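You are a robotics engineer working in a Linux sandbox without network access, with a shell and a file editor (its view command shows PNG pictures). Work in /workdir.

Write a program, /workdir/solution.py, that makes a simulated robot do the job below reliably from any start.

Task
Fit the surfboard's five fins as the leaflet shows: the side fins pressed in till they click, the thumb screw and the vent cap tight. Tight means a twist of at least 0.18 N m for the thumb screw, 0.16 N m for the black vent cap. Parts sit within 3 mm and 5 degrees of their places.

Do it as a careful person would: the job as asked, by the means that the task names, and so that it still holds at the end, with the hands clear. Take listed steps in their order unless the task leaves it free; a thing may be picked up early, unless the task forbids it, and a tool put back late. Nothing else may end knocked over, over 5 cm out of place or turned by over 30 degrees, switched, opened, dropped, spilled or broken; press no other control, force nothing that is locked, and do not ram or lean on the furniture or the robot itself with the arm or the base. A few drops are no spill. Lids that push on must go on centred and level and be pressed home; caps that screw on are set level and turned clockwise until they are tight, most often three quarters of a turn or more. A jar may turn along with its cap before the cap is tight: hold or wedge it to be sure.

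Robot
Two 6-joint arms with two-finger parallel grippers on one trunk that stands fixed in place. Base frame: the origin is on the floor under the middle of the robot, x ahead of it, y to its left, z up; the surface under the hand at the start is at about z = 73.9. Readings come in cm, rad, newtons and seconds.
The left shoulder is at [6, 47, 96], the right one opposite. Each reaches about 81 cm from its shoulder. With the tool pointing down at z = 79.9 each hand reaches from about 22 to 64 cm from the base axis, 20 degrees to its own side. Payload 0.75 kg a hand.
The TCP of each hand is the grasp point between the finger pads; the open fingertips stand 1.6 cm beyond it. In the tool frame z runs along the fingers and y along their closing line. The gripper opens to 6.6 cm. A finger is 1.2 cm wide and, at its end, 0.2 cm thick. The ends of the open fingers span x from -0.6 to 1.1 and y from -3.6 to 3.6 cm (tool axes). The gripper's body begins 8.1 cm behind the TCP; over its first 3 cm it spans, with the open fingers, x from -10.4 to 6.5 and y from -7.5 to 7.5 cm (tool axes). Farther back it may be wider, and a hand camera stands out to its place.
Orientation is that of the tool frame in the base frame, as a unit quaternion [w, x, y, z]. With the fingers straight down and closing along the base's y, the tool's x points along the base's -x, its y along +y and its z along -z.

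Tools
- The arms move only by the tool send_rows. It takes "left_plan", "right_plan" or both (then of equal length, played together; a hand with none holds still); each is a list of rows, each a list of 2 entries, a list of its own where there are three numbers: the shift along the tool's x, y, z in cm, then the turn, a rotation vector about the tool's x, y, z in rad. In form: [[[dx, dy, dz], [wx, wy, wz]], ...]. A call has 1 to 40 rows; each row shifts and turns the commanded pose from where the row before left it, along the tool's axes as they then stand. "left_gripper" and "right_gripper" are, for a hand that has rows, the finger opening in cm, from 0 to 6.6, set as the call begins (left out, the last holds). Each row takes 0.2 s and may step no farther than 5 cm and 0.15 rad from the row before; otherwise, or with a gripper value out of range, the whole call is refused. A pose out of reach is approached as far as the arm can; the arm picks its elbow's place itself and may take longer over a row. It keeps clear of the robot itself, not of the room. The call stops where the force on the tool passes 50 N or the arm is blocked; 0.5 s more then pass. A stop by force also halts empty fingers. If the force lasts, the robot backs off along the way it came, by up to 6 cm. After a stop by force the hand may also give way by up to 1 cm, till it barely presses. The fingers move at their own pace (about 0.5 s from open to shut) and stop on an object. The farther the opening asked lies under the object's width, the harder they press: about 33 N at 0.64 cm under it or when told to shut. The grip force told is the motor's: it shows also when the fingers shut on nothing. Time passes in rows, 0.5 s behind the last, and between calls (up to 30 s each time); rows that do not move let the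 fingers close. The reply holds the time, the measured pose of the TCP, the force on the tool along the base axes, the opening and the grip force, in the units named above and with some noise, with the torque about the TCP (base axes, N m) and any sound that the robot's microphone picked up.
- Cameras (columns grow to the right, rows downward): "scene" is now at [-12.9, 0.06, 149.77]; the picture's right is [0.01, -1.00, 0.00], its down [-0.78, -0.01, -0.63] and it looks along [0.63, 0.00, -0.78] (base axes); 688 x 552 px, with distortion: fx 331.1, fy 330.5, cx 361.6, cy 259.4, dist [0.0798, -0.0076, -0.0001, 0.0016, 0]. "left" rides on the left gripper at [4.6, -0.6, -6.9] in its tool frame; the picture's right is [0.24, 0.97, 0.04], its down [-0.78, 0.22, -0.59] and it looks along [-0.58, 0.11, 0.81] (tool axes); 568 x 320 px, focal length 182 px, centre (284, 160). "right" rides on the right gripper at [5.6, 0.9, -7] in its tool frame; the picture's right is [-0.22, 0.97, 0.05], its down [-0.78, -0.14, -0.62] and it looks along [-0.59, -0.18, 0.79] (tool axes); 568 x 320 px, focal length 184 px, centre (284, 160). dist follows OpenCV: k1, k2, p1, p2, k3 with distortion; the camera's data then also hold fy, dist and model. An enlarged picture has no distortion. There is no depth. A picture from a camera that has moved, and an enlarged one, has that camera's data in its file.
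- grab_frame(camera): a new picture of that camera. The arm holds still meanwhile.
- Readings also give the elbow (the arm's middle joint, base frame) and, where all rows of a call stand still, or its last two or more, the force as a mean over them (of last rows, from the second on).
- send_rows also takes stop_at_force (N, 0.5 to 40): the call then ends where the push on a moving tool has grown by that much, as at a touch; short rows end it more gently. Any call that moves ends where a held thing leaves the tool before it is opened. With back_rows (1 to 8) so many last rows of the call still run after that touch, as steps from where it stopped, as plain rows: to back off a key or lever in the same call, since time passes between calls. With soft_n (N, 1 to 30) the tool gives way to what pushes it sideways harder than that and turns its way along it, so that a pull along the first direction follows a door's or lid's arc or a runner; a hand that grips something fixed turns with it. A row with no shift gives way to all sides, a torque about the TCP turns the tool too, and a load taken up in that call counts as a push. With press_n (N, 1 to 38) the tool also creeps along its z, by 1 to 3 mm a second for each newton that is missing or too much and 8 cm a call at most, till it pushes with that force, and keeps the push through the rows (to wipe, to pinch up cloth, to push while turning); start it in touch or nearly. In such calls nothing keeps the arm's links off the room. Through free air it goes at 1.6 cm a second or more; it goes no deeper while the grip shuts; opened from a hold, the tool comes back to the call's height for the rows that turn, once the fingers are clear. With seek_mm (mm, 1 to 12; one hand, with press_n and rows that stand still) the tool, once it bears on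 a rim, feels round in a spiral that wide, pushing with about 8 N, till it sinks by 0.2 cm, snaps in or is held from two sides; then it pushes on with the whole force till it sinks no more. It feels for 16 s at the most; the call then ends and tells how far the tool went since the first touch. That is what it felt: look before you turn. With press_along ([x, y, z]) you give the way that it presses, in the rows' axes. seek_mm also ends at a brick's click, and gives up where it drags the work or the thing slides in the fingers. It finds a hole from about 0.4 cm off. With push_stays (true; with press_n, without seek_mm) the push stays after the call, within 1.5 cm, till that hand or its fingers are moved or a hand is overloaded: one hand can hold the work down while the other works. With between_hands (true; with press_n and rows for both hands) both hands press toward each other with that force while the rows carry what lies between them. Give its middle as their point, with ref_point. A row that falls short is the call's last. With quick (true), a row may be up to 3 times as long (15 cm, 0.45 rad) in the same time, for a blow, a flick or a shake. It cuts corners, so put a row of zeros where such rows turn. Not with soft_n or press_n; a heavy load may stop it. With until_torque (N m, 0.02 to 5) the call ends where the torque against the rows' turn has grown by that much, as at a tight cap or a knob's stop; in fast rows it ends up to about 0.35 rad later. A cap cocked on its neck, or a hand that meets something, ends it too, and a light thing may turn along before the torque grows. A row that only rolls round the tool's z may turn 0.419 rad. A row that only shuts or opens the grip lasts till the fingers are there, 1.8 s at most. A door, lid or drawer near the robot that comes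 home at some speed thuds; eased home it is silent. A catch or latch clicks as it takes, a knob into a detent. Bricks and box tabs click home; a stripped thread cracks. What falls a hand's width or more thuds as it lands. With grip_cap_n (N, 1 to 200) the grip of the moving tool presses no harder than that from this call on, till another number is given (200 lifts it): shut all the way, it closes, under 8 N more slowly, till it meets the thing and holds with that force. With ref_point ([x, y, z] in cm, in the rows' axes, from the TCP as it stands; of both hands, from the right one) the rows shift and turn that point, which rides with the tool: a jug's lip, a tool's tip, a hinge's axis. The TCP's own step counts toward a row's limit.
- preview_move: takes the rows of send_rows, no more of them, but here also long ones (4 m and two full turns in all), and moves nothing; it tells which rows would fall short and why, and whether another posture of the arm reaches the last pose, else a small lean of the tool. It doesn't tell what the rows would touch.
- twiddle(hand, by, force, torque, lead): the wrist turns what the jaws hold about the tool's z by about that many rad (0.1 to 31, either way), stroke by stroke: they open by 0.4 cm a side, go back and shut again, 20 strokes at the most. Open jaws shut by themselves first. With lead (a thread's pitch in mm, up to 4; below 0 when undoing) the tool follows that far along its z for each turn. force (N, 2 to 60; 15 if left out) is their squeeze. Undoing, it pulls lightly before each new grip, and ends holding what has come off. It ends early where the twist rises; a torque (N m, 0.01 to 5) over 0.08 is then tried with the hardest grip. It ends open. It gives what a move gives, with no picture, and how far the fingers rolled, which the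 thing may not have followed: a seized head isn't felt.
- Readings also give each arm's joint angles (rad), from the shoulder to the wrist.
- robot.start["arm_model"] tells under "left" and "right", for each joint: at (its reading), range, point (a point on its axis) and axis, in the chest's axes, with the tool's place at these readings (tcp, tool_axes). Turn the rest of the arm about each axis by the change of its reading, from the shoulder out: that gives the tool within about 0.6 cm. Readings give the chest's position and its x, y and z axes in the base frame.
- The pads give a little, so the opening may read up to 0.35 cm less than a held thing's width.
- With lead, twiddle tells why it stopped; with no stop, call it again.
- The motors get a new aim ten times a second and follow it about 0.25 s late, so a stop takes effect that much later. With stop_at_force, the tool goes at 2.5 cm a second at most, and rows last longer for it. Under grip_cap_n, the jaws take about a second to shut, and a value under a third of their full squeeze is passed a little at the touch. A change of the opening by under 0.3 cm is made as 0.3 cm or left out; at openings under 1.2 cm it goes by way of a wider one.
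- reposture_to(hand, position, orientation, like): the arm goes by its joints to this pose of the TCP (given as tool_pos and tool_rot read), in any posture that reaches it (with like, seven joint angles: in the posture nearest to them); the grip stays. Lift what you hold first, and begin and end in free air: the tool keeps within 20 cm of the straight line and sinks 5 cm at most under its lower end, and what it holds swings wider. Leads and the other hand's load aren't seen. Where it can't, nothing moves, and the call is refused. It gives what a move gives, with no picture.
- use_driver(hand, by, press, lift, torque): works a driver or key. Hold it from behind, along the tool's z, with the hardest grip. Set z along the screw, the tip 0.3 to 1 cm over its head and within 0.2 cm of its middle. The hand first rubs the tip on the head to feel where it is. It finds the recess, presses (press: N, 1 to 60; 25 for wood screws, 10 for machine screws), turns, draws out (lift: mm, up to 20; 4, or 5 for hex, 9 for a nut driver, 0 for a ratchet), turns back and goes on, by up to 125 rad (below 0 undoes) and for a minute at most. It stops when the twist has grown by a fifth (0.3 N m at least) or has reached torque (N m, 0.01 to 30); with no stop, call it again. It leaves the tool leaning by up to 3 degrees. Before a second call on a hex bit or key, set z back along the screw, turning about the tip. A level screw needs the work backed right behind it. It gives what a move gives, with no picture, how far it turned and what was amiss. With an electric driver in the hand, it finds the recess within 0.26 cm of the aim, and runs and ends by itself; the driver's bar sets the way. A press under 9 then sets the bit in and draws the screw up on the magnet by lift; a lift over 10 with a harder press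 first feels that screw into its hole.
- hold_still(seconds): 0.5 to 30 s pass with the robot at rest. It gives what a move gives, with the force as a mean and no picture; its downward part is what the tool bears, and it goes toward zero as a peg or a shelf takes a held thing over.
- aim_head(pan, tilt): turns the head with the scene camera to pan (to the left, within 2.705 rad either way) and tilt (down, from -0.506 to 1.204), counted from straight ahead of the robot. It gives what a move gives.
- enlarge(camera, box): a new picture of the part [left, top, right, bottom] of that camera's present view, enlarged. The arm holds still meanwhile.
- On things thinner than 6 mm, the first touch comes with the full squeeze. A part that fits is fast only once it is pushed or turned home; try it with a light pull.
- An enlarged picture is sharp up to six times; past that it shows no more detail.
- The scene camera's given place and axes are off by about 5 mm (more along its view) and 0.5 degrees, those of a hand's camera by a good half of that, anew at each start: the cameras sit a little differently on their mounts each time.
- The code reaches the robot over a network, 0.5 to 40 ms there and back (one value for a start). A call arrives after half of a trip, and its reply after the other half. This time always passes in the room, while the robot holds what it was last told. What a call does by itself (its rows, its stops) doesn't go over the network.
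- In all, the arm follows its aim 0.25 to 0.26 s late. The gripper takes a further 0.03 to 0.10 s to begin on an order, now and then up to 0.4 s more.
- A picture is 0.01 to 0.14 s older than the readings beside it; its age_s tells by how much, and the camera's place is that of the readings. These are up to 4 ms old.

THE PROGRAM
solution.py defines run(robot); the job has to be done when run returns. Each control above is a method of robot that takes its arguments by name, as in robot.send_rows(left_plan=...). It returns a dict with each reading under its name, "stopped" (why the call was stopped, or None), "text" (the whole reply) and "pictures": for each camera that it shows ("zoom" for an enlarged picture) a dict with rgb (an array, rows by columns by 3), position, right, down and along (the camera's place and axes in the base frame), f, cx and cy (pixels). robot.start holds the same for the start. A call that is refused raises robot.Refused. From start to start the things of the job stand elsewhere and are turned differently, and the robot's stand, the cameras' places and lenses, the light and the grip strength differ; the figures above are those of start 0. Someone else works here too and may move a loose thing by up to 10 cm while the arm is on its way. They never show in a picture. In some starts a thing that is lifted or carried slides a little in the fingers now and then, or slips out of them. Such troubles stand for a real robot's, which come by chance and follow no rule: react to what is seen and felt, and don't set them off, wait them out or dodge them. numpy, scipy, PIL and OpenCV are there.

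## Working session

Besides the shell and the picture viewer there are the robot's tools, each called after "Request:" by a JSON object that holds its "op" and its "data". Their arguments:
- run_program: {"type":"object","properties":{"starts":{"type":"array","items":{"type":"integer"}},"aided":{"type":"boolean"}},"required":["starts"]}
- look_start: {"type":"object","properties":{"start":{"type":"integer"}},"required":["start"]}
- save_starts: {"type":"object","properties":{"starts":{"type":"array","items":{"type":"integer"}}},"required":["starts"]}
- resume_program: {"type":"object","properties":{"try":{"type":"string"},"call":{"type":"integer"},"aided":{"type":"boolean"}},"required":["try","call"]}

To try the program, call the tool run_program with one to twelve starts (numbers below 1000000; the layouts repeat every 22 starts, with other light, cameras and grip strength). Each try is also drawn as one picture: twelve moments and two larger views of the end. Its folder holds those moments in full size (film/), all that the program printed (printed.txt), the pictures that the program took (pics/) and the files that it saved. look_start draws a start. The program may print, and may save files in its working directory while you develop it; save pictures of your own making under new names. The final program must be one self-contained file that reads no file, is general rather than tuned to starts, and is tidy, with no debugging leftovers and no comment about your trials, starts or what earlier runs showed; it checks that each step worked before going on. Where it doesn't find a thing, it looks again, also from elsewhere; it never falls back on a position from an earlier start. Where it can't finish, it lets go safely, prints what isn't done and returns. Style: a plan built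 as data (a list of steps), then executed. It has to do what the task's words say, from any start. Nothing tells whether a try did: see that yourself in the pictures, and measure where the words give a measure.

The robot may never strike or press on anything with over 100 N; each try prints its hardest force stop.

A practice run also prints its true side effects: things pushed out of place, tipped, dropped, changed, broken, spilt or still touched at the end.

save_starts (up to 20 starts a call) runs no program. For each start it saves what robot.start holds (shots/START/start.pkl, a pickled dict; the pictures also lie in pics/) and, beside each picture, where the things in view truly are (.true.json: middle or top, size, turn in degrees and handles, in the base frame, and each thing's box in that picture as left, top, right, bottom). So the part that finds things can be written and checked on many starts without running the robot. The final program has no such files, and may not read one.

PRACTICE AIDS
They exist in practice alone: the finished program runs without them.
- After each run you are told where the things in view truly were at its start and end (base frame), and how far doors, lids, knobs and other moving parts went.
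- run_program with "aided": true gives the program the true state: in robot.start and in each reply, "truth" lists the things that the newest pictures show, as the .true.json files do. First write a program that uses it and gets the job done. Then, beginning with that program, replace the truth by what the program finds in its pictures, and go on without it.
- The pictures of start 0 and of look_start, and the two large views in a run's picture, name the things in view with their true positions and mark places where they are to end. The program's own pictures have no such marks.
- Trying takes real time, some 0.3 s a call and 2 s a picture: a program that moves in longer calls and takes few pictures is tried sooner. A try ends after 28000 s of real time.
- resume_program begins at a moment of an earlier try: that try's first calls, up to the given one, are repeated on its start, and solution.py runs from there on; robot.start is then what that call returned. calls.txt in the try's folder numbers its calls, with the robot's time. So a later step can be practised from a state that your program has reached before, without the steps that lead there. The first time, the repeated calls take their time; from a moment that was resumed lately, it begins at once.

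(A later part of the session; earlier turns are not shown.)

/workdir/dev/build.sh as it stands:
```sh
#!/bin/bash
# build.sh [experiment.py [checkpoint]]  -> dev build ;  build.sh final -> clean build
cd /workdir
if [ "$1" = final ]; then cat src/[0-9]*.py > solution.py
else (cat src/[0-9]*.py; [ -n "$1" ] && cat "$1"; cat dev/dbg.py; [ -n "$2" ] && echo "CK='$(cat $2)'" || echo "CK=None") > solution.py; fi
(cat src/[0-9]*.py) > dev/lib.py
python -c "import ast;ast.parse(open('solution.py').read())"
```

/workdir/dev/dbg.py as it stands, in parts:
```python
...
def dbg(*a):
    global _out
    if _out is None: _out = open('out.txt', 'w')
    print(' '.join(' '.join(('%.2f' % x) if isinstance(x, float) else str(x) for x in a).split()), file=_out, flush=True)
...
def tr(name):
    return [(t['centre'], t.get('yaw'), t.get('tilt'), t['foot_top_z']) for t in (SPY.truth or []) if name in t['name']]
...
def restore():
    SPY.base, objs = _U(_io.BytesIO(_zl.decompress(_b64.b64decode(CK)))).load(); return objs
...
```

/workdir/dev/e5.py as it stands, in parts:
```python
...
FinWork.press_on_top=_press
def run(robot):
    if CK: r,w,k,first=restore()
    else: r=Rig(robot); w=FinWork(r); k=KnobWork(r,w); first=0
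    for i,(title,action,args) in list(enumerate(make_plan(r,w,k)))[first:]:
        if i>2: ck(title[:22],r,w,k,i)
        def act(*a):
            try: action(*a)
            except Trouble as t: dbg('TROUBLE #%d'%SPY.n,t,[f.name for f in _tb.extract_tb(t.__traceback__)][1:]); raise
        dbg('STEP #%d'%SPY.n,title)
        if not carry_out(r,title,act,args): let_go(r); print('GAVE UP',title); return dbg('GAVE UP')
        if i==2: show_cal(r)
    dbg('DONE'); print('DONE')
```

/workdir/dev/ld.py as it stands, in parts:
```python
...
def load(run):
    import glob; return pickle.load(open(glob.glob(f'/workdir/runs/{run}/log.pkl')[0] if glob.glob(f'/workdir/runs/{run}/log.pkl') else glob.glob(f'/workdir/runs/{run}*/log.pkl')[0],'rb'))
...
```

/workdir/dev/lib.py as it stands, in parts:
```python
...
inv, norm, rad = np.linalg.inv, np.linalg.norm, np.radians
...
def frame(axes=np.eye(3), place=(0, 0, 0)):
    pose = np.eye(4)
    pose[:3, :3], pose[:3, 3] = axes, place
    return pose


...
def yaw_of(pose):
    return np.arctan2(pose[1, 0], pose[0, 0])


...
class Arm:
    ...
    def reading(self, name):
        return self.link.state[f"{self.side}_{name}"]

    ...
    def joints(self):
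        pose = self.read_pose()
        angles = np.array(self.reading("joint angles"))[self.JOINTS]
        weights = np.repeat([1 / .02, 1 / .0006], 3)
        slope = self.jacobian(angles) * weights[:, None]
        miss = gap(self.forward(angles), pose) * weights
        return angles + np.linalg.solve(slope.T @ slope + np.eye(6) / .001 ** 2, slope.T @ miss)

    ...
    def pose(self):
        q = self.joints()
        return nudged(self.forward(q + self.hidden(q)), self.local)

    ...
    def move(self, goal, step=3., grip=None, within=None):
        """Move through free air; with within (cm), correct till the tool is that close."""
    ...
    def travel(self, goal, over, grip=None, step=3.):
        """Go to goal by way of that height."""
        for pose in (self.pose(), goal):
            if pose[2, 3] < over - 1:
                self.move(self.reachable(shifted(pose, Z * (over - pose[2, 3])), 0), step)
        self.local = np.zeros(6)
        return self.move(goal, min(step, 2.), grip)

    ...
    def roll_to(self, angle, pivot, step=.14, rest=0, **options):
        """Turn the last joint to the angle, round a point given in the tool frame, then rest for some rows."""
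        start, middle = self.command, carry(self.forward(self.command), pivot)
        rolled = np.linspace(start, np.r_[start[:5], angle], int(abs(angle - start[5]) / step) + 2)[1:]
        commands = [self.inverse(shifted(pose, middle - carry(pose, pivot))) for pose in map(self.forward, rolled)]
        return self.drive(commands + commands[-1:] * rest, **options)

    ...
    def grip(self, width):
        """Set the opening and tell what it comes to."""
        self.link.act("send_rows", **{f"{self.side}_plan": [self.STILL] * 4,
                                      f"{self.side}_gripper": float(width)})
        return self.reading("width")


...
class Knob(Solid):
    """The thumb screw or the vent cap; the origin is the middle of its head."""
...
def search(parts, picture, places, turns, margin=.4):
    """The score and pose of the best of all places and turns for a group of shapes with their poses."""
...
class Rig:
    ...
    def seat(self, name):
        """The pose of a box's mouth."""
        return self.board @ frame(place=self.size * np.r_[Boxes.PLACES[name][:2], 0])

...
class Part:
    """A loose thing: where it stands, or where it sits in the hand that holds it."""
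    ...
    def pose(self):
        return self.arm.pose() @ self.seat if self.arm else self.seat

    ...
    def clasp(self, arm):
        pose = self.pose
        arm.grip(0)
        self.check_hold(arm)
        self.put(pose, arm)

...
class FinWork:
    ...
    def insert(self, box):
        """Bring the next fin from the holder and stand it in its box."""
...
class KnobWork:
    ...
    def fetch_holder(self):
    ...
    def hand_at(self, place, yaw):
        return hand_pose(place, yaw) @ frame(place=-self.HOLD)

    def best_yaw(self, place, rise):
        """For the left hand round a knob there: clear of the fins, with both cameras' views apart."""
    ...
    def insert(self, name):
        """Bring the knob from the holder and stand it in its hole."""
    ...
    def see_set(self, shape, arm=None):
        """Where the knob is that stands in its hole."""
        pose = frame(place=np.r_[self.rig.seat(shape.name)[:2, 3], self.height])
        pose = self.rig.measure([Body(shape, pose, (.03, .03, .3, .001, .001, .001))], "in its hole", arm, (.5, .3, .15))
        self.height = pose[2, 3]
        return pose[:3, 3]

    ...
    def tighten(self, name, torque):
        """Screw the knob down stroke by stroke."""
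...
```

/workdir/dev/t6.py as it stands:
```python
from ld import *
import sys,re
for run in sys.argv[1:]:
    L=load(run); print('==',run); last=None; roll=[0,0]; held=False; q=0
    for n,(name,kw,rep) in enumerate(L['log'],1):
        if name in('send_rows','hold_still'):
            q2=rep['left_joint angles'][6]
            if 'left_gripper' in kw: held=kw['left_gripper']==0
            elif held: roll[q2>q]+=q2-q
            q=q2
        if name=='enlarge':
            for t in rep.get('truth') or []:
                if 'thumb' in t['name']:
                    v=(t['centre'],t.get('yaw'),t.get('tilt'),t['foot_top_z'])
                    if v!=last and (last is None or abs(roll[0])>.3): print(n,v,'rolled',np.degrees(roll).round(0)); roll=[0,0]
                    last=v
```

```bash
cd /workdir/dev && python t6.py 020_start0 020_start12 020_start1 020_start9 020_start14 | cut -c1-150; ls ../runs/020_start0; grep -i "thumb\|vent" ../runs/020_start0/*.txt | grep -v "^../runs/020_start0/out" | head
```

```text
== 020_start0
6 ([29.5, -14.4, 76.4], -139.0, 0, [74.9, 77.9]) rolled [0. 0.]
140 ([41.1, 12.0, 87.0], -63.0, 1, [85.5, 88.6]) rolled [-40.   7.]
226 ([48.1, 33.0, 83.2], 33.0, 0, [81.7, 84.7]) rolled [-330.   37.]
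236 ([48.1, 33.0, 83.2], 70.0, 0, [81.7, 84.7]) rolled [-328.    0.]
254 ([48.1, 33.0, 83.1], 109.0, 0, [81.6, 84.6]) rolled [-327.    0.]
267 ([48.1, 33.0, 83.0], 144.0, 0, [81.5, 84.5]) rolled [-328.    0.]
280 ([48.1, 33.0, 83.0], -180.0, 0, [81.5, 84.5]) rolled [-328.    0.]
329 ([48.1, 33.0, 82.9], -86.0, 0, [81.4, 84.4]) rolled [-328.    0.]
372 ([48.1, 33.0, 82.9], -97.0, 0, [81.4, 84.4]) rolled [-51.   0.]
421 ([48.1, 33.0, 82.9], -105.0, 0, [81.4, 84.4]) rolled [-68.   0.]
458 ([48.1, 33.0, 82.9], -109.0, 0, [81.4, 84.4]) rolled [-46.   0.]
516 ([48.1, 33.0, 82.9], -113.0, 0, [81.4, 84.4]) rolled [-85.   0.]
545 ([48.1, 33.0, 82.9], -115.0, 0, [81.4, 84.4]) rolled [-41.   0.]
605 ([48.1, 33.0, 82.9], -119.0, 0, [81.4, 84.4]) rolled [-80.   0.]
662 ([48.1, 33.0, 82.9], -121.0, 0, [81.4, 84.4]) rolled [-75.   0.]
714 ([48.1, 33.0, 82.9], -122.0, 0, [81.4, 84.4]) rolled [-63.   0.]
== 020_start12
7 ([45.7, -16.1, 75.6], 103.0, 0, [74.0, 77.1]) rolled [0. 0.]
154 ([45.8, -19.7, 78.1], 118.0, 0, [76.6, 79.6]) rolled [-46.   8.]
268 ([46.9, 36.3, 82.5], -57.0, 0, [81.0, 84.1]) rolled [-329.   34.]
283 ([46.9, 36.3, 82.5], -24.0, 0, [80.9, 84.0]) rolled [-327.    0.]
293 ([46.9, 36.3, 82.4], 11.0, 0, [80.9, 83.9]) rolled [-328.    0.]
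304 ([46.9, 36.3, 82.3], 48.0, 0, [80.8, 83.8]) rolled [-327.    0.]
319 ([46.9, 36.3, 82.3], 84.0, 0, [80.7, 83.8]) rolled [-327.    0.]
378 ([46.9, 36.3, 82.2], -172.0, 0, [80.7, 83.7]) rolled [-318.    0.]
420 ([46.9, 36.3, 82.2], -178.0, 0, [80.7, 83.7]) rolled [-62.   0.]
469 ([46.9, 36.3, 82.2], 170.0, 0, [80.7, 83.7]) rolled [-56.   0.]
524 ([46.9, 36.3, 82.2], 166.0, 0, [80.7, 83.7]) rolled [-80.   0.]
582 ([46.9, 36.3, 82.2], 163.0, 0, [80.7, 83.7]) rolled [-84.   0.]
630 ([46.9, 36.3, 82.2], 162.0, 0, [80.7, 83.7]) rolled [-83.   0.]
674 ([46.9, 36.3, 82.2], 160.0, 0, [80.7, 83.7]) rolled [-60.   0.]
732 ([46.9, 36.3, 82.2], 158.0, 0, [80.7, 83.7]) rolled [-79.   0.]
802 ([46.9, 36.3, 82.2], 157.0, 0, [80.7, 83.7]) rolled [-92.   0.]
846 ([46.9, 36.3, 82.2], 156.0, 0, [80.7, 83.7]) rolled [-63.   0.]
== 020_start1
5 ([48.5, -23.2, 75.9], -1.0, 0, [74.4, 77.4]) rolled [0. 0.]
141 ([42.9, 8.2, 86.2], 56.0, 1, [84.7, 87.7]) rolled [-38.   9.]
227 ([48.7, 29.7, 82.8], 160.0, 0, [81.3, 84.3]) rolled [-328.   47.]
237 ([48.7, 29.7, 82.7], -168.0, 0, [81.2, 84.2]) rolled [-328.    0.]
254 ([48.7, 29.7, 82.6], -135.0, 0, [81.1, 84.1]) rolled [-327.    0.]
273 ([48.7, 29.7, 82.6], -104.0, 0, [81.1, 84.1]) rolled [-328.    0.]
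285 ([48.7, 29.7, 82.5], -72.0, 0, [81.0, 84.0]) rolled [-328.    0.]
343 ([48.7, 29.7, 82.5], 99.0, 0, [81.0, 84.0]) rolled [-229.    0.]
398 ([48.7, 29.7, 82.5], 73.0, 0, [81.0, 84.0]) rolled [-44.   0.]
== 020_start9
6 ([51.8, -26.5, 76.4], 115.0, 0, [74.8, 77.9]) rolled [0. 0.]
148 ([40.6, 11.1, 87.7], 174.0, 1, [86.1, 89.3]) rolled [-37.  10.]
222 ([47.3, 30.6, 83.6], -82.0, 0, [82.0, 85.2]) rolled [-328.   48.]
233 ([47.3, 30.6, 83.5], -50.0, 0, [82.0, 85.1]) rolled [-328.    0.]
248 ([47.3, 30.6, 83.5], -18.0, 0, [81.9, 85.1]) rolled [-327.    0.]
265 ([47.3, 30.6, 83.4], 17.0, 0, [81.8, 85.0]) rolled [-327.    0.]
281 ([47.3, 30.6, 83.3], 50.0, 0, [81.8, 84.9]) rolled [-328.    0.]
339 ([47.3, 30.6, 83.3], 108.0, 0, [81.7, 84.9]) rolled [-326.    0.]
399 ([47.3, 30.6, 83.3], 85.0, 0, [81.7, 84.9]) rolled [-50.   0.]
== 020_start14
6 ([42.4, -24.3, 77.5], 21.0, 0, [75.9, 79.0]) rolled [0. 0.]
167 ([42.5, 4.1, 87.4], 126.0, 1, [85.8, 89.0]) rolled [-34.   7.]
248 ([50.4, 25.7, 84.7], -134.0, 0, [83.1, 86.2]) rolled [-329.   48.]
264 ([50.4, 25.7, 84.6], -101.0, 0, [83.0, 86.2]) rolled [-328.    0.]
282 ([50.4, 25.7, 84.5], -69.0, 0, [83.0, 86.1]) rolled [-328.    0.]
299 ([50.4, 25.7, 84.4], -37.0, 0, [82.9, 86.0]) rolled [-328.    0.]
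314 ([50.4, 25.7, 84.4], -4.0, 0, [82.8, 85.9]) rolled [-328.    0.]
330 ([50.4, 25.7, 84.3], 29.0, 0, [82.7, 85.9]) rolled [-327.    0.]
394 ([50.4, 25.7, 84.3], -46.0, 0, [82.7, 85.9]) rolled [-87.   0.]
451 ([50.4, 25.7, 84.3], -69.0, 0, [82.7, 85.9]) rolled [-25.   0.]
calls.txt
ck_1000_set_the_near_rear_fin_.bin
ck_1064_press_the_near_rear_fi.bin
ck_1067_set_the_far_front_fin_.bin
ck_112_seat_the_red_centre_fi.bin
ck_1134_press_the_far_front_fi.bin
ck_1137_set_the_near_front_fin.bin
ck_115_bring_the_screw_holder.bin
ck_1200_press_the_near_front_f.bin
ck_158_set_the_thumb_screw_in.bin
ck_210_tighten_the_thumb_scre.bin
ck_49_set_the_red_centre_fin.bin
ck_713_set_the_vent_cap_in.bin
ck_765_tighten_the_vent_cap.bin
ck_887_put_the_screw_holder_b.bin
ck_931_set_the_far_rear_fin_i.bin
ck_997_press_the_far_rear_fin.bin
film
film.png
log.pkl
out.txt
pics
printed.txt
solution.py
```

```bash
cd /workdir/dev && cat t7.py; cat ld.py; ls ../runs | sed 's/_start.*//' | uniq -c | tr '\n' ' '; grep -l twiddle ../runs/*/calls.txt
```

```text
from ld import *
import sys,re
L=load(sys.argv[1]); lo,hi=map(int,sys.argv[2].split('-')); s=''
for n in range(lo,hi):
    name,kw,rep=L['log'][n-1]
    if name=='send_rows': s+=' | %.2f:%d'%(rep['left_joint angles'][6],100*rep['left_ft_torque'][2]+.5)+('S' if rep['stopped'] else '')
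    if name=='hold_still': s+=' %d'%(100*rep['left_ft_torque'][2]+.5)
print(s)
from lib import *
import pickle
np.set_printoptions(precision=3,suppress=True,linewidth=220)
def load(run):
    import glob; return pickle.load(open(glob.glob(f'/workdir/runs/{run}/log.pkl')[0] if glob.glob(f'/workdir/runs/{run}/log.pkl') else glob.glob(f'/workdir/runs/{run}*/log.pkl')[0],'rb'))
def pic(L,n,pose=None):
    name,kw,r=L['log'][n-1]
    d=dict(list(r['pictures'].values())[0]); d['rgb']=cv2.imdecode(d['rgb'],1)
    p=Picture(kw['camera'],d); p.n=n
    if pose is not None: p.pose=pose
    return p
def g6(v): return str(np.asarray(v[:3]).round(2)) + str(np.degrees(v[3:]).round(1))
def p6(M): return str(M[:3, 3].round(2)) + str(Rotation.from_matrix(M[:3, :3]).as_euler('ZYX', True).round(1))
def save(name,ims,cols=2,sc=1):
    ims=[np.nan_to_num(i).clip(0,255).astype(np.uint8) for i in ims]
    H=max(i.shape[0] for i in ims);W=max(i.shape[1] for i in ims)
    ims=[cv2.copyMakeBorder(i,0,H-i.shape[0],0,W-i.shape[1],0) for i in ims]
    while len(ims)%cols: ims.append(ims[0]*0)
    im=np.vstack([np.hstack(ims[i:i+cols]) for i in range(0,len(ims),cols)])[...,::-1]
    if sc!=1: im=cv2.resize(im,None,fx=sc,fy=sc,interpolation=cv2.INTER_AREA)
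    cv2.imwrite('/workdir/pics/'+name,im)
def draw(p,bodies,reach=None,sc=1):
    im=cv2.resize(p.rgb,None,fx=sc,fy=sc,interpolation=cv2.INTER_CUBIC).clip(0,255).astype(np.uint8)
    for b in bodies:
        pts,n=b.shape.outline(carry(inv(b.pose),p.pose[:3,3])); W=carry(b.pose,pts)
        ok=np.ones(len(W),bool)
        if reach: ok=find_edges(p,W,n@b.pose[:3,:3].T,reach,b.shape.fitting)[0]
        for u,o in zip(np.clip(p.project(W),-99,9999),ok): cv2.circle(im,tuple((((u+.5)*sc-.5)*16).astype(int)),14,(0,255,0) if o else (0,0,255),-1,cv2.LINE_AA,4)
    return im
      1 002       1 004      11 005      11 006       3 007       1 008       1 009       1 010       1 011       1 012       1 013       1 014       1 015       1 016       4 017      12 018       8 019      12 020 ../runs/012_start15/calls.txt
```

```bash
cd /workdir/dev && cat > t8.py <<'E'
from ld import *
import sys,re,glob
for d in sorted(glob.glob('/workdir/runs/'+sys.argv[1])):
    run=d.split('/')[-1]
    t=open(d+'/out.txt').read()
    m=re.search(r'STEP #(\d+) tighten the thumb screw(.*?)STEP #(\d+)',t,re.S)
    if not m: continue
    L=load(run); a,b=int(m[1]),int(m[3])
    R=np.array([(rep['left_finger_force'],rep['left_width'],rep['left_ft_torque'][2],*rep['left_contact_force']) for name,kw,rep in L['log'][a:b] if name=='send_rows' and len(kw['left_plan'])==6 and rep['left_finger_force']>5])
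    print(run,re.search(r'size ([\d.]+)',t)[1],len(R),'ff',R[:,0].mean().round(1),'w',np.percentile(R[:,1],[5,50,95]),'T last40',np.percentile(R[-40:,2],[10,50,90]),'F',R[:,3:].mean(0).round(1),R[:,3:].std(0).round(1))
print([t for t in L['log'][b-8][2].get('truth') or L['start']['truth'] if 'thumb' in t['name']])
E
python t8.py '020*'; python t8.py '019*';python t8.py '018*'
```

```text
020_start0 92.86 316 ff 33.0 w [2.07 2.11 2.15] T last40 [0.15  0.205 0.24 ] F [-0.6  0.   2. ] [3.1 1.  1.7]
020_start1 93.63 102 ff 33.0 w [2.12 2.14 2.16] T last40 [0.249 0.29  0.31 ] F [ 0.5 -0.3  0.8] [1.7 0.8 1.3]
020_start12 94.83 393 ff 33.0 w [2.13 2.18 2.2 ] T last40 [0.11  0.185 0.231] F [-0.1 -0.3  0.7] [2.6 0.9 1.7]
020_start14 96.85 83 ff 33.0 w [2.21 2.22 2.22] T last40 [0.28  0.305 0.36 ] F [-0.3 -0.4 -2. ] [2.  1.1 1.6]
020_start18 106.75 65 ff 32.0 w [2.5 2.5 2.5] T last40 [0.25 0.31 0.35] F [-0.7 -0.6 -0.3] [2.2 1.2 2.7]
020_start19 98.48 79 ff 33.0 w [2.25 2.28 2.28] T last40 [0.26 0.3  0.33] F [ 1.8 -1.   0.1] [3.3 1.1 1.2]
020_start2 94.98 260 ff 33.0 w [2.16 2.17 2.18] T last40 [0.15  0.22  0.261] F [-1.7  0.1  1.6] [3.6 1.2 1.6]
020_start21 95.47 77 ff 33.0 w [2.21 2.21 2.23] T last40 [0.26 0.3  0.34] F [ 3.7 -1.7 -2.2] [2.7 1.3 2.6]
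020_start5 96.69 78 ff 33.1 w [2.24 2.24 2.24] T last40 [0.27  0.305 0.33 ] F [ 0.6 -0.7  0. ] [1.8 0.9 0.5]
020_start7 99.97 197 ff 33.0 w [2.27 2.3  2.32] T last40 [0.159 0.22  0.261] F [-2.3  0.5  1.1] [2.4 1.1 2.5]
020_start9 99.01 97 ff 30.0 w [2.26 2.27 2.27] T last40 [0.23  0.27  0.321] F [-0.9 -0.1  2.5] [2.2 1.1 1.8]
[{'name': 'thumb screw', 'centre': [47.3, 30.6, 83.3], 'size': [2.5, 2.5, 3.2], 'yaw': 83.0, 'tilt': 0, 'foot_top_z': [81.7, 84.9]}]Traceback (most recent call last):
  File "/workdir/dev/t8.py", line 11, in <module>
    print([t for t in L['log'][b-8][2].get('truth') or L['start']['truth'] if 'thumb' in t['name']])
                      ^
NameError: name 'L' is not defined
Traceback (most recent call last):
  File "/workdir/dev/t8.py", line 11, in <module>
    print([t for t in L['log'][b-8][2].get('truth') or L['start']['truth'] if 'thumb' in t['name']])
                      ^
NameError: name 'L' is not defined
```

```bash
cd /workdir/dev && ls ../runs | grep -v "^00[2-7]" | tr '\n' ' '; cat > t9.py <<'E'
from ld import *
import sys,re,glob
for d in sorted(glob.glob('/workdir/runs/0[012]*')):
    run=d.split('/')[-1]
    if run<'008' or run>'020': continue
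    try: L=load(run)
    except Exception as e: continue
    R=np.array([(rep['left_width'],rep['left_ft_torque'][2],name=='hold_still') for name,kw,rep in L['log'] if name in('send_rows','hold_still') and rep['left_finger_force']>5 and 1.9<rep['left_width']<3.1]+[(0,0,0)])
    if len(R)<5: continue
    w0=R[0,0]; S=R[(abs(R[:,0]-w0)<.12)&(R[:,1]>.1)]; C=R[(R[:,0]>w0+.15)&(R[:,1]>.1)]
    print(run,'screw',len(S),len(S) and np.percentile(S[:,1],[10,50,90,100]),'cap',len(C),len(C) and np.percentile(C[:,1],[10,50,90,100]))
E
python t9.py; grep -n "twiddle" ../runs/012_start15/calls.txt | cut -c1-200 | head; grep -n "twiddle" ../runs/012_start15/out.txt | cut -c1-400 | head
```

```text
008_start3 009_start3 010_start15 011_start0 012_start15 013_start15 014_start15 015_start15 016_start15 017_start1 017_start2 017_start3 017_start4 018_start12 018_start14 018_start18 018_start2 018_start20 018_start3 018_start4 018_start5 018_start6 018_start7 018_start8 018_start9 019_start12 019_start2 019_start20 019_start3 019_start4 019_start5 019_start6 019_start7 020_start0 020_start1 020_start11 020_start12 020_start14 020_start18 020_start19 020_start2 020_start21 020_start5 020_start7 020_start9 204:204 336.8 s twiddle
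206:206 386.6 s twiddle
254:254 499.8 s twiddle
256:256 523.3 s twiddle
40:#204 twiddle ['fingers rolled: 8.57', 'strokes: 8']
43:#206 twiddle ['fingers rolled: 3.316', 'strokes: 3', 'stopped: the grip shut on nothing']
54:#254 twiddle ['fingers rolled: 9.599', 'strokes: 9']
57:#256 twiddle ['fingers rolled: 3.142', 'strokes: 2', 'stopped: the grip shut on nothing']Traceback (most recent call last):
  File "/workdir/dev/t9.py", line 8, in <module>
    R=np.array([(rep['left_width'],rep['left_ft_torque'][2],name=='hold_still') for name,kw,rep in L['log'] if name in('send_rows','hold_still') and rep['left_finger_force']>5 and 1.9<rep['left_width']<3.1]+[(0,0,0)])
                                                                                                   ~^^^^^^^
TypeError: list indices must be integers or slices, not str
```

```bash
cd /workdir/dev && sed -i "s/    R=np.array(\[(rep/    if isinstance(L,list): continue\n    R=np.array([(rep/" t9.py && python t9.py
```

```text
012_start15 screw 0 0 cap 0 0
013_start15 screw 0 0 cap 0 0
015_start15 screw 10 [0.244 0.34  0.361 0.37 ] cap 0 0
016_start15 screw 14 [0.149 0.465 0.572 0.59 ] cap 0 0
017_start1 screw 0 0 cap 0 0
017_start2 screw 0 0 cap 0 0
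017_start3 screw 0 0 cap 0 0
019_start12 screw 21 [0.11 0.16 0.26 0.27] cap 0 0
019_start20 screw 426 [0.15 0.23 0.3  0.41] cap 14 [0.149 0.2   0.357 0.43 ]
019_start3 screw 140 [0.13 0.21 0.37 0.51] cap 6 [0.24  0.365 0.41  0.43 ]
019_start4 screw 152 [0.14 0.23 0.39 0.48] cap 7 [0.134 0.33  0.362 0.38 ]
019_start5 screw 174 [0.153 0.23  0.38  0.46 ] cap 0 0
019_start6 screw 202 [0.15 0.24 0.34 0.49] cap 13 [0.14 0.17 0.4  0.45]
```

```bash
cd /workdir/dev && for s in 5 9 14 18 19 21; do echo "== $s"; grep "^stroke\|STEP.*tighten" ../runs/020_start$s/out.txt | awk 'NF>8 || /STEP/' | cut -c1-220; done; python t6.py 016_start15 015_start15 019_start3 019_start4 019_start5| cut -c1-110 | tail -60
```

```text
== 5
STEP #228 tighten the thumb screw
stroke 1.99 [ 0.14 -0.01 1.24] h 1.49 11 8 15 16 15 23 19 21 22 18 21 21 22 23 22 22 19 25 25 21 25 24 21 25 24 27 28 24 24 24 25 23 26 28 30 28 24 30 24 30 24 29 28 28 27
stroke 0.39 [ 0.34 -0.06 1.24] h 1.46 28 29 31 33 31 28 28 32 31 28 30 28 34 31 27 32 32 26 33 33 33 31 30 33 28 31 34 32 30 32 31 35 28
STEP #483 tighten the vent cap
stroke 4.65 [0.21 0.03 1.16] h 0.82 18 21 21 15 22 22 20 32 40 34 27 37 31 35 28 38 28 30 36 31 40 38
== 9
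STEP #207 tighten the thumb screw
stroke 5.69 [ 0.13 -0.03 1.15] h 1.55 12 16 19 18 15 15 18 15 13 16 20 18 17 20 24 22 22 24 19 19 21 24 16 26 23 23 23 22 20 25 21 25 21 24 25 21 21 19 22
stroke 0.87 [0.03 0.01 1.22] h 1.51 22 18 21 19 25 19 23 26 26 28 22 27 28 23 27 32 26 27 27 28 31 25 30 33 30 26 32 26 29 28 28 28 24 31 23 20 27 23 25 30 26 28 34 26 31
stroke 0.24 [ 0.3 -0.01 1.2 ] h 1.51 23 33 26 27 23 22 27 27 24 25 33 27 28
STEP #473 tighten the vent cap
stroke 4.90 [ 0.27 -0.06 1.03] h 0.86 10 32 35 27 35 39 33 42
== 14
STEP #233 tighten the thumb screw
stroke 5.72 [ 0.24 -0.02 1.1 ] h 1.91
stroke 1.51 [ 0.19 -0.08 1.23] h 1.49 13 18 13 15 16 19 17 22 23 15 22 20 20 21 22 24 23 21 22 21 21 24 22 26 22 24 26 25 21 26 19 24 25 23 28 28 30 26 28 29 28 28 24 27 29
stroke 0.43 [ 0.15 -0.06 1.33] h 1.49 29 28 32 28 28 28 27 33 30 33 31 28 31 33 30 26 38 30 30 32 30 33 33 33 29 31 33 33 33 29 36 30 37 29 38 30 36 34
STEP #505 tighten the vent cap
stroke 5.27 [0.27 0.03 0.94] h 0.86 11 15 21 22 17 16 18 22 22 36 36 31 32
== 18
STEP #234 tighten the thumb screw
stroke 5.71 [ 0.23 -0.05 1.2 ] h 1.75
stroke 3.37 [ 0.41 -0.03 1.06] h 1.68 8 15 16 16 20 22 24 18 26 22 23 23 26 23 26 22 25 27 23 26 25 30 27 27 28 26 25 34 30 24 34 25 25 24 34 29 30 24 33 29 31 29 31 29 35
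stroke 0.19 [ 0.17 -0.02 1.2 ] h 1.64 32 31 31 31 33 32 35 26 37 31 31 34 32 26 34 32 36 34 36 35
STEP #467 tighten the vent cap
stroke 5.71 [ 0.2 -0.01 1.2 ] h 1.20
stroke 2.81 [0.17 0.02 1.26] h 0.90 12 18 23 16 24 26 24 18 20 23 40 32 32 33
== 19
STEP #281 tighten the thumb screw
stroke 1.23 [ 0.16 -0.03 1.38] h 1.49 11 12 14 16 18 19 17 21 17 22 23 20 25 15 21 27 18 20 25 23 23 23 22 22 25 28 26 24 23 28 23 24 23 33 21 25 29 29 23 30 27 30 25 25 26
stroke 0.43 [ 0.4 -0.02 1.26] h 1.49 29 31 31 31 28 31 30 34 26 29 34 30 32 28 29 32 33 30 32 31 32 31 27 33 33 30 33 29 26 32 28 33 29 32
STEP #528 tighten the vent cap
stroke 5.42 [ 0.23 -0.02 1.17] h 0.88 11 20 21 23 27 24 25 27 30 26 24 27 23 24 40 42 41 45
== 21
STEP #227 tighten the thumb screw
stroke 5.72 [ 0.25 -0. 1.2 ] h 1.73
stroke 5.68 [ 0.1 -0.01 1.11] h 1.52 8 10 12 14 17 15 19 16 20 18 23 16
stroke 0.82 [ 0.27 -0.05 1.27] h 1.47 22 23 21 24 20 24 24 20 25 23 29 19 23 26 28 25 27 26 26 27 27 34 26 29 29 23 34 26 30 30 32 29 32 27 29 29 31 26 35 27 28 33 31 30 31
stroke 0.26 [ 0.28 -0.01 1.22] h 1.45 27 28 26 25 30 32 32 32 32 35 30 29 34 32 33 27 31 33 26 37
STEP #480 tighten the vent cap
stroke 4.75 [ 0.27 -0.02 1.14] h 0.84 17 18 20 13 14 17 44 42 40 41
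== 016_start15
3 ([55.5, 27.4, 83.9], 76.0, 0, [82.3, 85.4]) rolled [0. 0.]
== 015_start15
3 ([55.5, 27.4, 83.9], 149.0, 0, [82.4, 85.5]) rolled [0. 0.]
29 ([55.5, 27.4, 83.8], -177.0, 0, [82.3, 85.4]) rolled [-326.    0.]
60 ([55.5, 27.4, 83.8], -143.0, 0, [82.2, 85.3]) rolled [-326.    0.]
86 ([55.5, 27.4, 83.7], -109.0, 0, [82.1, 85.2]) rolled [-326.    0.]
117 ([55.5, 27.4, 83.6], -74.0, 0, [82.1, 85.2]) rolled [-326.    0.]
148 ([55.5, 27.4, 83.6], -40.0, 0, [82.0, 85.1]) rolled [-326.    0.]
175 ([55.5, 27.4, 83.5], -6.0, 0, [81.9, 85.0]) rolled [-326.    0.]
202 ([55.5, 27.4, 83.4], 36.0, 0, [81.9, 85.0]) rolled [-325.    0.]
219 ([55.5, 27.4, 83.4], 20.0, 0, [81.9, 85.0]) rolled [-136.    0.]
== 019_start3
5 ([32.6, -23.1, 76.3], -63.0, 0, [74.7, 77.9]) rolled [0. 0.]
139 ([43.5, 6.7, 86.9], 37.0, 1, [85.3, 88.5]) rolled [-31.  10.]
190 ([53.1, 25.3, 85.7], 6.0, 1, [84.0, 87.3]) rolled [-53.   0.]
226 ([53.1, 25.4, 83.7], 37.0, 0, [82.1, 85.4]) rolled [-330.    1.]
241 ([53.1, 25.4, 83.7], 68.0, 0, [82.1, 85.3]) rolled [-329.    0.]
256 ([53.1, 25.4, 83.6], 100.0, 0, [82.0, 85.2]) rolled [-329.    0.]
271 ([53.1, 25.4, 83.5], 132.0, 0, [81.9, 85.1]) rolled [-328.    0.]
286 ([53.1, 25.4, 83.5], 164.0, 0, [81.8, 85.1]) rolled [-328.    0.]
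337 ([53.1, 25.4, 83.4], -143.0, 0, [81.8, 85.0]) rolled [-317.    8.]
471 ([53.1, 25.4, 83.4], 174.0, 0, [81.8, 85.0]) rolled [-48.  33.]
== 019_start4
5 ([42.1, -28.6, 75.7], -75.0, 0, [74.1, 77.4]) rolled [0. 0.]
170 ([42.4, 3.0, 86.5], 23.0, 1, [84.8, 88.1]) rolled [-36.  11.]
240 ([51.0, 25.5, 83.2], 73.0, 0, [81.6, 84.8]) rolled [-333.    1.]
251 ([51.0, 25.5, 83.1], 105.0, 0, [81.5, 84.8]) rolled [-328.    0.]
266 ([51.0, 25.5, 83.1], 138.0, 0, [81.4, 84.7]) rolled [-328.    0.]
281 ([51.0, 25.5, 83.0], 170.0, 0, [81.4, 84.6]) rolled [-329.    0.]
296 ([51.0, 25.5, 82.9], -158.0, 0, [81.3, 84.5]) rolled [-328.    0.]
418 ([51.0, 25.5, 82.9], 22.0, 0, [81.2, 84.5]) rolled [-187.   28.]
487 ([51.0, 25.5, 82.9], 8.0, 0, [81.2, 84.5]) rolled [-24.  14.]
== 019_start5
6 ([36.0, -23.2, 75.9], 149.0, 0, [74.4, 77.5]) rolled [0. 0.]
138 ([43.9, 7.3, 86.2], -98.0, 1, [84.6, 87.8]) rolled [-35.   9.]
222 ([49.1, 29.3, 83.0], -47.0, 0, [81.5, 84.6]) rolled [-334.    1.]
234 ([49.1, 29.3, 83.0], -15.0, 0, [81.4, 84.5]) rolled [-328.    0.]
250 ([49.1, 29.3, 82.9], 16.0, 0, [81.4, 84.4]) rolled [-330.    0.]
266 ([49.1, 29.3, 82.8], 49.0, 0, [81.3, 84.4]) rolled [-328.    0.]
282 ([49.1, 29.3, 82.8], 82.0, 0, [81.2, 84.3]) rolled [-328.    0.]
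294 ([49.1, 29.3, 82.7], 114.0, 0, [81.1, 84.2]) rolled [-327.    0.]
422 ([49.1, 29.3, 82.7], 22.0, 0, [81.1, 84.2]) rolled [-101.   29.]
506 ([49.1, 29.3, 82.7], 5.0, 0, [81.1, 84.2]) rolled [-31.  19.]
```

```bash
cd /workdir/dev && cut -c1-160 ../runs/016_start15/out.txt | head -40; echo; tail -22 ../runs/015_start15/out.txt | cut -c1-160; python t7.py 019_start3 330-471 | cut -c1-900
```

```text
seen [0.56, 0.67] [ 0. -0. 1.21] [-0.02 -0.1 0.08][-0. 0. -0.1] [([56.1, 40.4, 83.5], 36.0, 0, [82.3, 84.8])]
[ 0.04 0.03 0.03 0.03 0.04 0.06 0.06 0.06 0.01 0.03 0.04 0.04 0.02 0.07 0.04 0.03 0.03 0.01 0.02 0.01 -0.03 0.01 0.02 0.01 0.03 0.05 0. 0.02 0.03 0.04 0.01 0. 0
seen [0.36, 0.67] [-0. -0. 1.1] [-0.04 -0.05 0.07][-0. 0.1 -0.1] [([56.1, 40.4, 83.4], 76.0, 0, [82.1, 84.7])]
[ 0.05 0.07 0.02 0.02 0.06 0.03 0.07 0.01 -0.02 0.04 0.03 0.01 0.03 0.04 0.05 0.02 -0.01 0.05 0.02 0. 0.04 0.06 0.01 -0.01 -0.01 0.04 0.02 0.01 0.02 0.01 0.04 0
seen [0.44, 0.78] [-0.01 0.01 0.96] [-0.02 -0.06 0.05][ 0. 0.1 -0.1] [([56.1, 40.4, 83.3], 115.0, 0, [82.0, 84.5])]
[ 0.06 0.04 0.05 0.03 0. 0.02 0. 0. 0. 0.04 0.03 0.05 0. 0.04 0.01 0.04 0. 0.02 0.04 0.01 0.03 0.06 0.07 0.05 0.05 0.01 0.03 0.03 0.04 0.07 -0.01 0. 0.04 0.03 0
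seen [0.44, 0.72] [-0. 0. 0.82] [-0.03 -0.04 0.05][ 0. 0.1 -0.1] [([56.1, 40.4, 83.1], 154.0, 0, [81.9, 84.4])]
[ 0.05 0.06 0.01 0.01 0.02 0.03 0.07 0.01 0.02 0.01 0.09 0.01 0.03 0.03 0.04 0.02 0.02 0.01 0.07 0.02 0.08 0.01 0. 0.04 0.01 0.02 -0.02 0. -0.01 0.05 0.08 0.14 
[-0. 0.01 0.74] [([56.1, 40.4, 83.1], -40.0, 0, [81.8, 84.3])]
cpu 2.17

seen [0.78, 0.75] [-0. -0. 1.95] [-0.07 0.02 0.09][-0.2 -0. -0.1] [([55.5, 27.4, 83.9], 149.0, 0, [82.4, 85.5])]
[ 0.05 0.04 0.01 0.04 -0.01 -0.03 0. 0.04 0.02 -0.01 0.01 0.03 -0.02 0.01 -0.02 0.01 0.03 0. 0.01] 2.24 30.70 [-0.03 -0. -0.04][ 0.2 0.1 33.8] -2.84 [-2.9, 1.0,
seen [0.59, 0.82] [-0.01 0. 1.87] [-0.08 -0. 0.12][-0.1 0. -0.2] [([55.5, 27.4, 83.8], -177.0, 0, [82.3, 85.4])]
[ 0.04 0.05 0.03 -0.01 0.01 0.01 0.04 -0.01 0.05 0.04 0.04 0.01 0. 0. 0.01 0.04 0. -0.05 0.04] 2.24 30.90 [ 0.01 -0. -0.11][ 0.1 0.3 33.8] -2.84 [-1.6, 0.5, -0.
seen [0.56, 0.78] [-0. 0. 1.79] [-0.07 -0. 0.1 ][-0.1 0.1 -0.2] [([55.5, 27.4, 83.8], -143.0, 0, [82.2, 85.3])]
[ 0. 0.04 0.06 0.02 0.05 0.04 0.05 0.05 0.02 -0.01 0.05 0.05 0.02 0.04 0.06 0.01 0.06 0.04 0.06] 2.24 31.50 [-0. -0.01 -0.16][-0. -0.1 34. ] -2.84 [0.1, -0.2, 3
seen [0.52, 0.76] [-0. -0. 1.73] [-0.08 -0.01 0.11][-0.1 0.1 -0.2] [([55.5, 27.4, 83.7], -109.0, 0, [82.1, 85.2])]
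[ 0.04 0.02 0.07 0.07 0.04 0.02 0.03 -0.04 0.05 0.09 0.03 0.05 0.04 0.05 0.03 0.02 -0.01 0.02 0.03] 2.24 31.20 [-0.06 -0.04 -0.13][ 0.2 0.1 34. ] -2.84 [-1.3, 0
seen [0.61, 0.76] [-0. 0. 1.67] [-0.08 -0. 0.1 ][-0.1 0.1 -0.2] [([55.5, 27.4, 83.6], -74.0, 0, [82.1, 85.2])]
[ 0. -0.01 0.03 0.03 0.05 0.05 0.04 0.02 -0.01 0.07 0.05 0.05 0.02 0.02 0.06 0.05 0.03 0.03 0.01] 2.24 30.80 [-0.02 -0.02 -0.09][ 0.1 -0. 33.8] -2.84 [-0.9, -0.
seen [0.56, 0.8] [-0.01 0. 1.59] [-0.07 0. 0.1 ][-0.1 0.2 -0.1] [([55.5, 27.4, 83.6], -40.0, 0, [82.0, 85.1])]
[0. 0.03 0.03 0. 0.02 0.1 0.03 0.01 0.05 0. 0.08 0.05 0.01 0.05 0. 0.04 0.04 0.03 0.05] 2.24 30.60 [-0.05 0.02 -0.14][ 0.2 0.3 33.8] -2.84 [-3.5, 2.1, 0.0]
seen [0.59, 0.84] [-0.01 0.01 1.54] [-0.08 0. 0.1 ][-0.1 0.2 -0.2] [([55.5, 27.4, 83.5], -6.0, 0, [81.9, 85.0])]
[0.05 0.03 0.08 0.02 0.03 0.03 0.03 0. 0.05 0.08 0.06 0.03 0.03 0.02 0.01 0. 0.01 0.19 0.26] 2.21 31.40 [ 0.13 -0.04 -0.14][-0. -0. 35.6] -2.81 [-2.3, 0.1, 1.4]
seen [0.67, 0.8] [-0. 0.01 1.48] [-0.07 -0.02 0.12][-0.1 0.1 -0.1] [([55.5, 27.4, 83.4], 36.0, 0, [81.9, 85.0])]
[0.37 0.36 0.33 0.3 0.25 0.36 0.35 0.35] 2.24 30.80 [ 0.04 -0.01 -0.05][ -0.3 -0.3 -135.1] 0.49 [-0.7, -0.7, 3.6]
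[-0. 0. 1.47] [([55.5, 27.4, 83.4], 20.0, 0, [81.9, 85.0])]
cpu 2.33
 20 13 9 9 | -2.54:-23 | -2.50:0 | -2.56:-1 | 3.00:-3 | 3.05:-1 | 3.06:-2 | 3.06:-2 | 3.06:0 | 3.06:0 | 3.06:4 | 3.06:1 | 3.03:-26S | 3.02:37 17 13 9 12 | 2.99:7 | 2.96:37 24 15 13 9 | 2.92:30 21 17 13 13 | 2.89:34 20 17 15 14 | 2.85:36 24 20 15 12 | 2.82:31 20 14 14 12 | 2.79:38 26 19 12 13 | 2.75:27 20 16 16 13 | 2.72:40 27 20 18 17 | 2.69:35 20 17 19 13 | 2.65:36 23 17 12 15 | 2.62:33 26 22 18 19 | 2.59:40 26 21 20 16 | 2.55:39 27 24 18 18 | 2.52:38 26 17 17 19 | 2.48:40 27 22 16 20 | 2.45:44 29 26 20 21 | 2.42:42 28 22 22 21 | 2.38:43 28 27 23 18 | 2.35:37 29 22 20 21 | 2.31:51 33 26 23 24 | 2.28:38 28 23 21 24 | 2.25:44 32 29 26 28 | 2.79:-50 | 2.85:-5 | 2.85:0 | 3.06:2 | -0.28:0 | -2.57:0 | -2.58:4
```

```bash
cd /workdir/dev && sed -n 8p ../runs/016_start15/out.txt | cut -c120-500; for s in 3 4 6 20; do n=$(grep "STEP.*tighten the vent" ../runs/019_start$s/out.txt | head -1); echo $n; grep -n "vent" ../runs/019_start$s/out.txt | head -3; ls ../runs/019_start$s | grep ck_ | tr '\n' ' '; done
```

```text
 0.01 0.02 -0.02 0. -0.01 0.05 0.08 0.14 0.14 0.17 0.48 0.47 0.59 0.46 0.48 0.59 0.51 0.44 0.53 0.35 0.43 0.29 0.2 0.29 0.45 0.34 0.31 0.36] 1.78 30.90 [ 0.92 0.78 -0.11][-1. -1.5 65.3] -2.31 [17.1, -1.7, -3.8]

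95:STEP #468 screw the vent cap tight
96:take #491 vent left [0.14 0.03 1.24][-96.6 -0.1 180. ] 2.62
100:sink vent True 0.37
ck_118_ew_holder_within_reach.bin ck_156__the_thumb_screw_tight.bin ck_468_rew_the_vent_cap_tight.bin ck_49_fit_the_red_centre_fin.bin ck_591__the_screw_holder_back.bin ck_624__in_the_far_yellow_fin.bin ck_711_in_the_near_yellow_fin.bin ck_783__in_the_far_orange_fin.bin ck_874_in_the_near_orange_fin.bin 
105:STEP #484 screw the vent cap tight
106:take #509 vent left [0.14 0.05 1.35][ 123.2 0.1 -179.8] 2.65
111:sink vent True 0.28
ck_148_ew_holder_within_reach.bin ck_180__the_thumb_screw_tight.bin ck_484_rew_the_vent_cap_tight.bin ck_48_fit_the_red_centre_fin.bin ck_603__the_screw_holder_back.bin ck_635__in_the_far_yellow_fin.bin ck_700_in_the_near_yellow_fin.bin ck_772__in_the_far_orange_fin.bin ck_854_in_the_near_orange_fin.bin 
109:STEP #548 screw the vent cap tight
110:take #564 vent left [-0. -0.01 1.28][ -52.7 0.1 -180. ] 2.75
114:sink vent True 0.51
ck_144_ew_holder_within_reach.bin ck_182__the_thumb_screw_tight.bin ck_47_fit_the_red_centre_fin.bin ck_548_rew_the_vent_cap_tight.bin ck_660__the_screw_holder_back.bin ck_700__in_the_far_yellow_fin.bin ck_775_in_the_near_yellow_fin.bin ck_850__in_the_far_orange_fin.bin ck_923_in_the_near_orange_fin.bin 
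157:STEP #791 screw the vent cap tight
158:take #814 vent left [ 0. -0.04 1.22][ 74.9 -0.1 179.9] 2.38
162:sink vent True 0.40
ck_1035_in_the_near_yellow_fin.bin ck_1120__in_the_far_orange_fin.bin ck_1214_in_the_near_orange_fin.bin ck_128_ew_holder_within_reach.bin ck_167__the_thumb_screw_tight.bin ck_50_fit_the_red_centre_fin.bin ck_791_rew_the_vent_cap_tight.bin ck_904__the_screw_holder_back.bin ck_943__in_the_far_yellow_fin.bin 
```

```bash
cd /workdir/dev && python t7.py 019_start3 572-590;python t7.py 019_start4 580-602; python t7.py 019_start6 635-659; python t7.py 019_start20 878-903; python - <<'E'
from ld import *
L=load('020_start21')
for n in (470,471,472,473,474,475,476):
    name,kw,rep=L['log'][n]
    if name=='send_rows': print(rep['text'][:1500]); break
E
```

```text
 | -2.87:1 | -2.81:0 | 2.70:0 | 2.85:5 | 2.85:-3 | 2.85:0 | 2.69:-14S | 2.67:15 | 2.64:43 39 36 37 33 | 2.64:-16 | 2.66:-2 | 2.66:1
 | -2.12:2 | 2.85:1 | 2.85:-2 | 2.85:1 | 2.84:0 | 2.84:5 | 2.85:-3 | 2.84:0 | 2.84:-2 | -0.75:-16S | -0.77:11 | -0.83:15 | -0.86:38 35 31 34 33 | -0.86:-16 | -0.84:2 | -0.84:4
 | 2.85:-3 | 2.84:0 | 2.84:5 | 2.85:-3 | 2.85:0 | -1.04:-13S | -1.07:14 | -1.13:15 | -1.19:8 | -1.24:14 | -1.30:17 | -1.36:21 15 7 16 14 | -1.39:45 40 40 38 36 | -1.39:-15 | -1.37:-1 | -1.36:3
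 | -2.05:0 | 2.86:2 | 2.87:1 | 2.87:-1 | 2.87:-3 | -0.04:-14S | -0.05:18 | -0.11:18 | -0.17:22 20 19 13 14 | -0.22:20 | -0.27:17 | -0.31:43 35 36 35 30 | -0.30:-20 | -0.28:0 | -0.27:-3
clock: 759.5
left_tool_pos: [52.25, 42.13, 85.63]
left_tool_rot: [-0.004, 0.912, 0.411, -0.007]
left_contact_force: [6.9, -0.2, -1.4]
left_ft_torque: [0.03, 0.09, -0.04]
left_width: 2.5
left_finger_force: 32.8
left_joint angles: [0.105, 0.517, 0.0, 1.522, 0.0, 1.117, -2.192]
left_elbow: [25.9, 44.9, 119.09]
right_tool_pos: [30.28, -40.52, 108.14]
right_tool_rot: [0.035, -0.035, 0.998, 0.026]
right_contact_force: [0.1, 0.2, 0.1]
right_ft_torque: [0.06, -0.04, 0.01]
right_width: 6.57
right_finger_force: 0.1
right_joint angles: [0.232, -0.407, 0.0, 1.906, 0.037, 1.564, 0.162]
right_elbow: [-0.2, -48.5, 125.88]
left joints allow a turn about the tool's z of: [0.873, -5.236]
chest position: [0.01, 0.01, 95.99]
chest axes: [[1.0, 0.0, 0.0], [0.0, 1.0, 0.0], [0.0, 0.0, 1.0]]
head pan, tilt: [0.098, 0.85]
```

```bash
cd /workdir && ls runs/020_start5 | grep ck_ | tr '\n' ' '; python - <<'E'
s=open('dev/e5.py').read()
head=s[:s.index('def run(robot):')]
import glob
a=open(glob.glob('runs/020_start5/ck_50_*')[0]).read(); b=open(glob.glob('runs/020_start5/ck_437_*')[0]).read()
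open('dev/e6.py','w').write(head+'CKA=%r\nCKB=%r\n'%(a,b)+'''
def run(robot):
    global CK
    early=robot.start['clock']<250
    CK=CKA if early else CKB
    r,w,k,first=restore()
    if early:
        k.fetch_holder(); k.insert('screw'); k.tighten('screw',.18)
    k.height=r.board[2,3]+1.5*r.size-.2*early
    arm,shape=r.left,Knob('screw',r.size)
    place=np.r_[r.seat('screw')[:2,3],k.height]
    arm.travel(k.hand_at(place+1.5*Z,k.best_yaw(place,1)),r.board[2,3]+19,shape.thick+1.3)
    looking=arm.joints()[5]
    for _ in range(1 if early else 7):
        place=k.see_set(shape,arm); dbg('truth',tr('thumb'),'h %.3f'%(k.height-r.board[2,3]))
        arm.move(k.hand_at(place,np.degrees(yaw_of(arm.pose()))),.3,within=.1)
        arm.roll_to(arm.high[5]-.08,0*X)
        arm.move(k.hand_at(place,np.degrees(yaw_of(arm.pose()))),.3,within=.07)
        knob=Part(r,shape,frame(place=place)); knob.clasp(arm); felt=[]; q=arm.joints()[5]
        for c in range(25):
            arm.roll_to(arm.command[5]-np.clip((.62-(felt[-1] if c else 0))/8,0,.03),k.HOLD,rest=8)
            felt.append(arm.reading('ft_torque')[2])
            if norm(knob.pose[:3,3]-place)>.35: break
        dbg('hard',np.degrees(q-arm.joints()[5]),*[round(100*x) for x in felt])
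        arm.grip(shape.thick+1.5); arm.roll_to(looking,0*X)
    k.see_set(shape,arm); dbg('truth',tr('thumb'),'h %.3f'%(k.height-r.board[2,3]))
''')
E
dev/build.sh dev/e6.py; sed -n '50p;437p' runs/020_start5/calls.txt
```

```text
ck_119_seat_the_red_centre_fi.bin ck_122_bring_the_screw_holder.bin ck_167_set_the_thumb_screw_in.bin ck_228_tighten_the_thumb_scre.bin ck_437_set_the_vent_cap_in.bin ck_483_tighten_the_vent_cap.bin ck_50_set_the_red_centre_fin.bin ck_562_put_the_screw_holder_b.bin 50 76.7 s send_rows
437 729.7 s send_rows
```

Request:
{"op": "resume_program", "data": {"try": "020_start5", "call": 437, "aided": true}}

```text
start 5: the program ran to its end; ended at 1228 s after 271 calls; force stops 0; side effects: the hand isn't clear of fin centre; picture: runs/021_start5/film.png
truly, at the start (base frame, cm): red centre fin middle [61.9, -7.4, 81.6], turned -106.0 degrees; orange fin middle [38.6, -2.9, 80.6], turned -107.0 degrees; orange fin middle [44.2, -4.5, 80.6], turned -106.0 degrees; yellow fin middle [49.8, -5.8, 79.3], turned -106.0 degrees; yellow fin middle [55.3, -7.4, 79.3], turned -106.0 degrees; thumb screw middle [36.0, -23.2, 75.9], turned 149.0 degrees; black vent cap middle [41.5, -25.2, 75.9], turned -148.0 degrees; screw holder middle [38.8, -24.2, 74.6], turned -110.0 degrees; fin holder middle [50.1, -4.9, 74.7], turned -106.0 degrees
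truly, at the end (base frame, cm): red centre fin middle [49.8, 20.5, 87.7], turned -85.0 degrees; orange fin middle [38.6, -2.9, 80.6], turned -107.0 degrees; orange fin middle [44.1, -4.5, 80.6], turned -106.0 degrees; yellow fin middle [49.8, -5.8, 79.3], turned -106.0 degrees; yellow fin middle [55.3, -7.4, 79.3], turned -106.0 degrees; thumb screw middle [49.1, 29.3, 82.7], turned -26.0 degrees; black vent cap middle [41.7, 16.1, 84.6], turned -33.0 degrees; screw holder middle [41.8, 13.2, 83.3], turned 5.0 degrees; fin holder middle [50.1, -4.9, 74.7], turned -106.0 degrees
```

Request:
{"op": "resume_program", "data": {"try": "020_start5", "call": 50, "aided": true}}

```text
start 5: the program ran to its end; ended at 514 s after 234 calls; force stops 0; side effects: the hand isn't clear of fin screw; picture: runs/022_start5/film.png
truly, at the start (base frame, cm): red centre fin middle [61.9, -7.4, 81.6], turned -106.0 degrees; orange fin middle [38.6, -2.9, 80.6], turned -107.0 degrees; orange fin middle [44.2, -4.5, 80.6], turned -106.0 degrees; yellow fin middle [49.8, -5.8, 79.3], turned -106.0 degrees; yellow fin middle [55.3, -7.4, 79.3], turned -106.0 degrees; thumb screw middle [36.0, -23.2, 75.9], turned 149.0 degrees; black vent cap middle [41.5, -25.2, 75.9], turned -148.0 degrees; screw holder middle [38.8, -24.2, 74.6], turned -110.0 degrees; fin holder middle [50.1, -4.9, 74.7], turned -106.0 degrees
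truly, at the end (base frame, cm): red centre fin middle [61.9, -7.4, 81.6], turned -106.0 degrees; orange fin middle [38.6, -2.9, 80.6], turned -107.0 degrees; orange fin middle [44.2, -4.5, 80.6], turned -106.0 degrees; yellow fin middle [49.8, -5.8, 79.3], turned -106.0 degrees; yellow fin middle [55.3, -7.4, 79.3], turned -106.0 degrees; thumb screw middle [49.1, 29.3, 82.7], turned 6.0 degrees; black vent cap middle [42.1, 14.2, 84.6], turned -33.0 degrees; screw holder middle [42.3, 11.4, 83.3], turned 5.0 degrees; fin holder middle [50.1, -4.9, 74.7], turned -106.0 degrees
```

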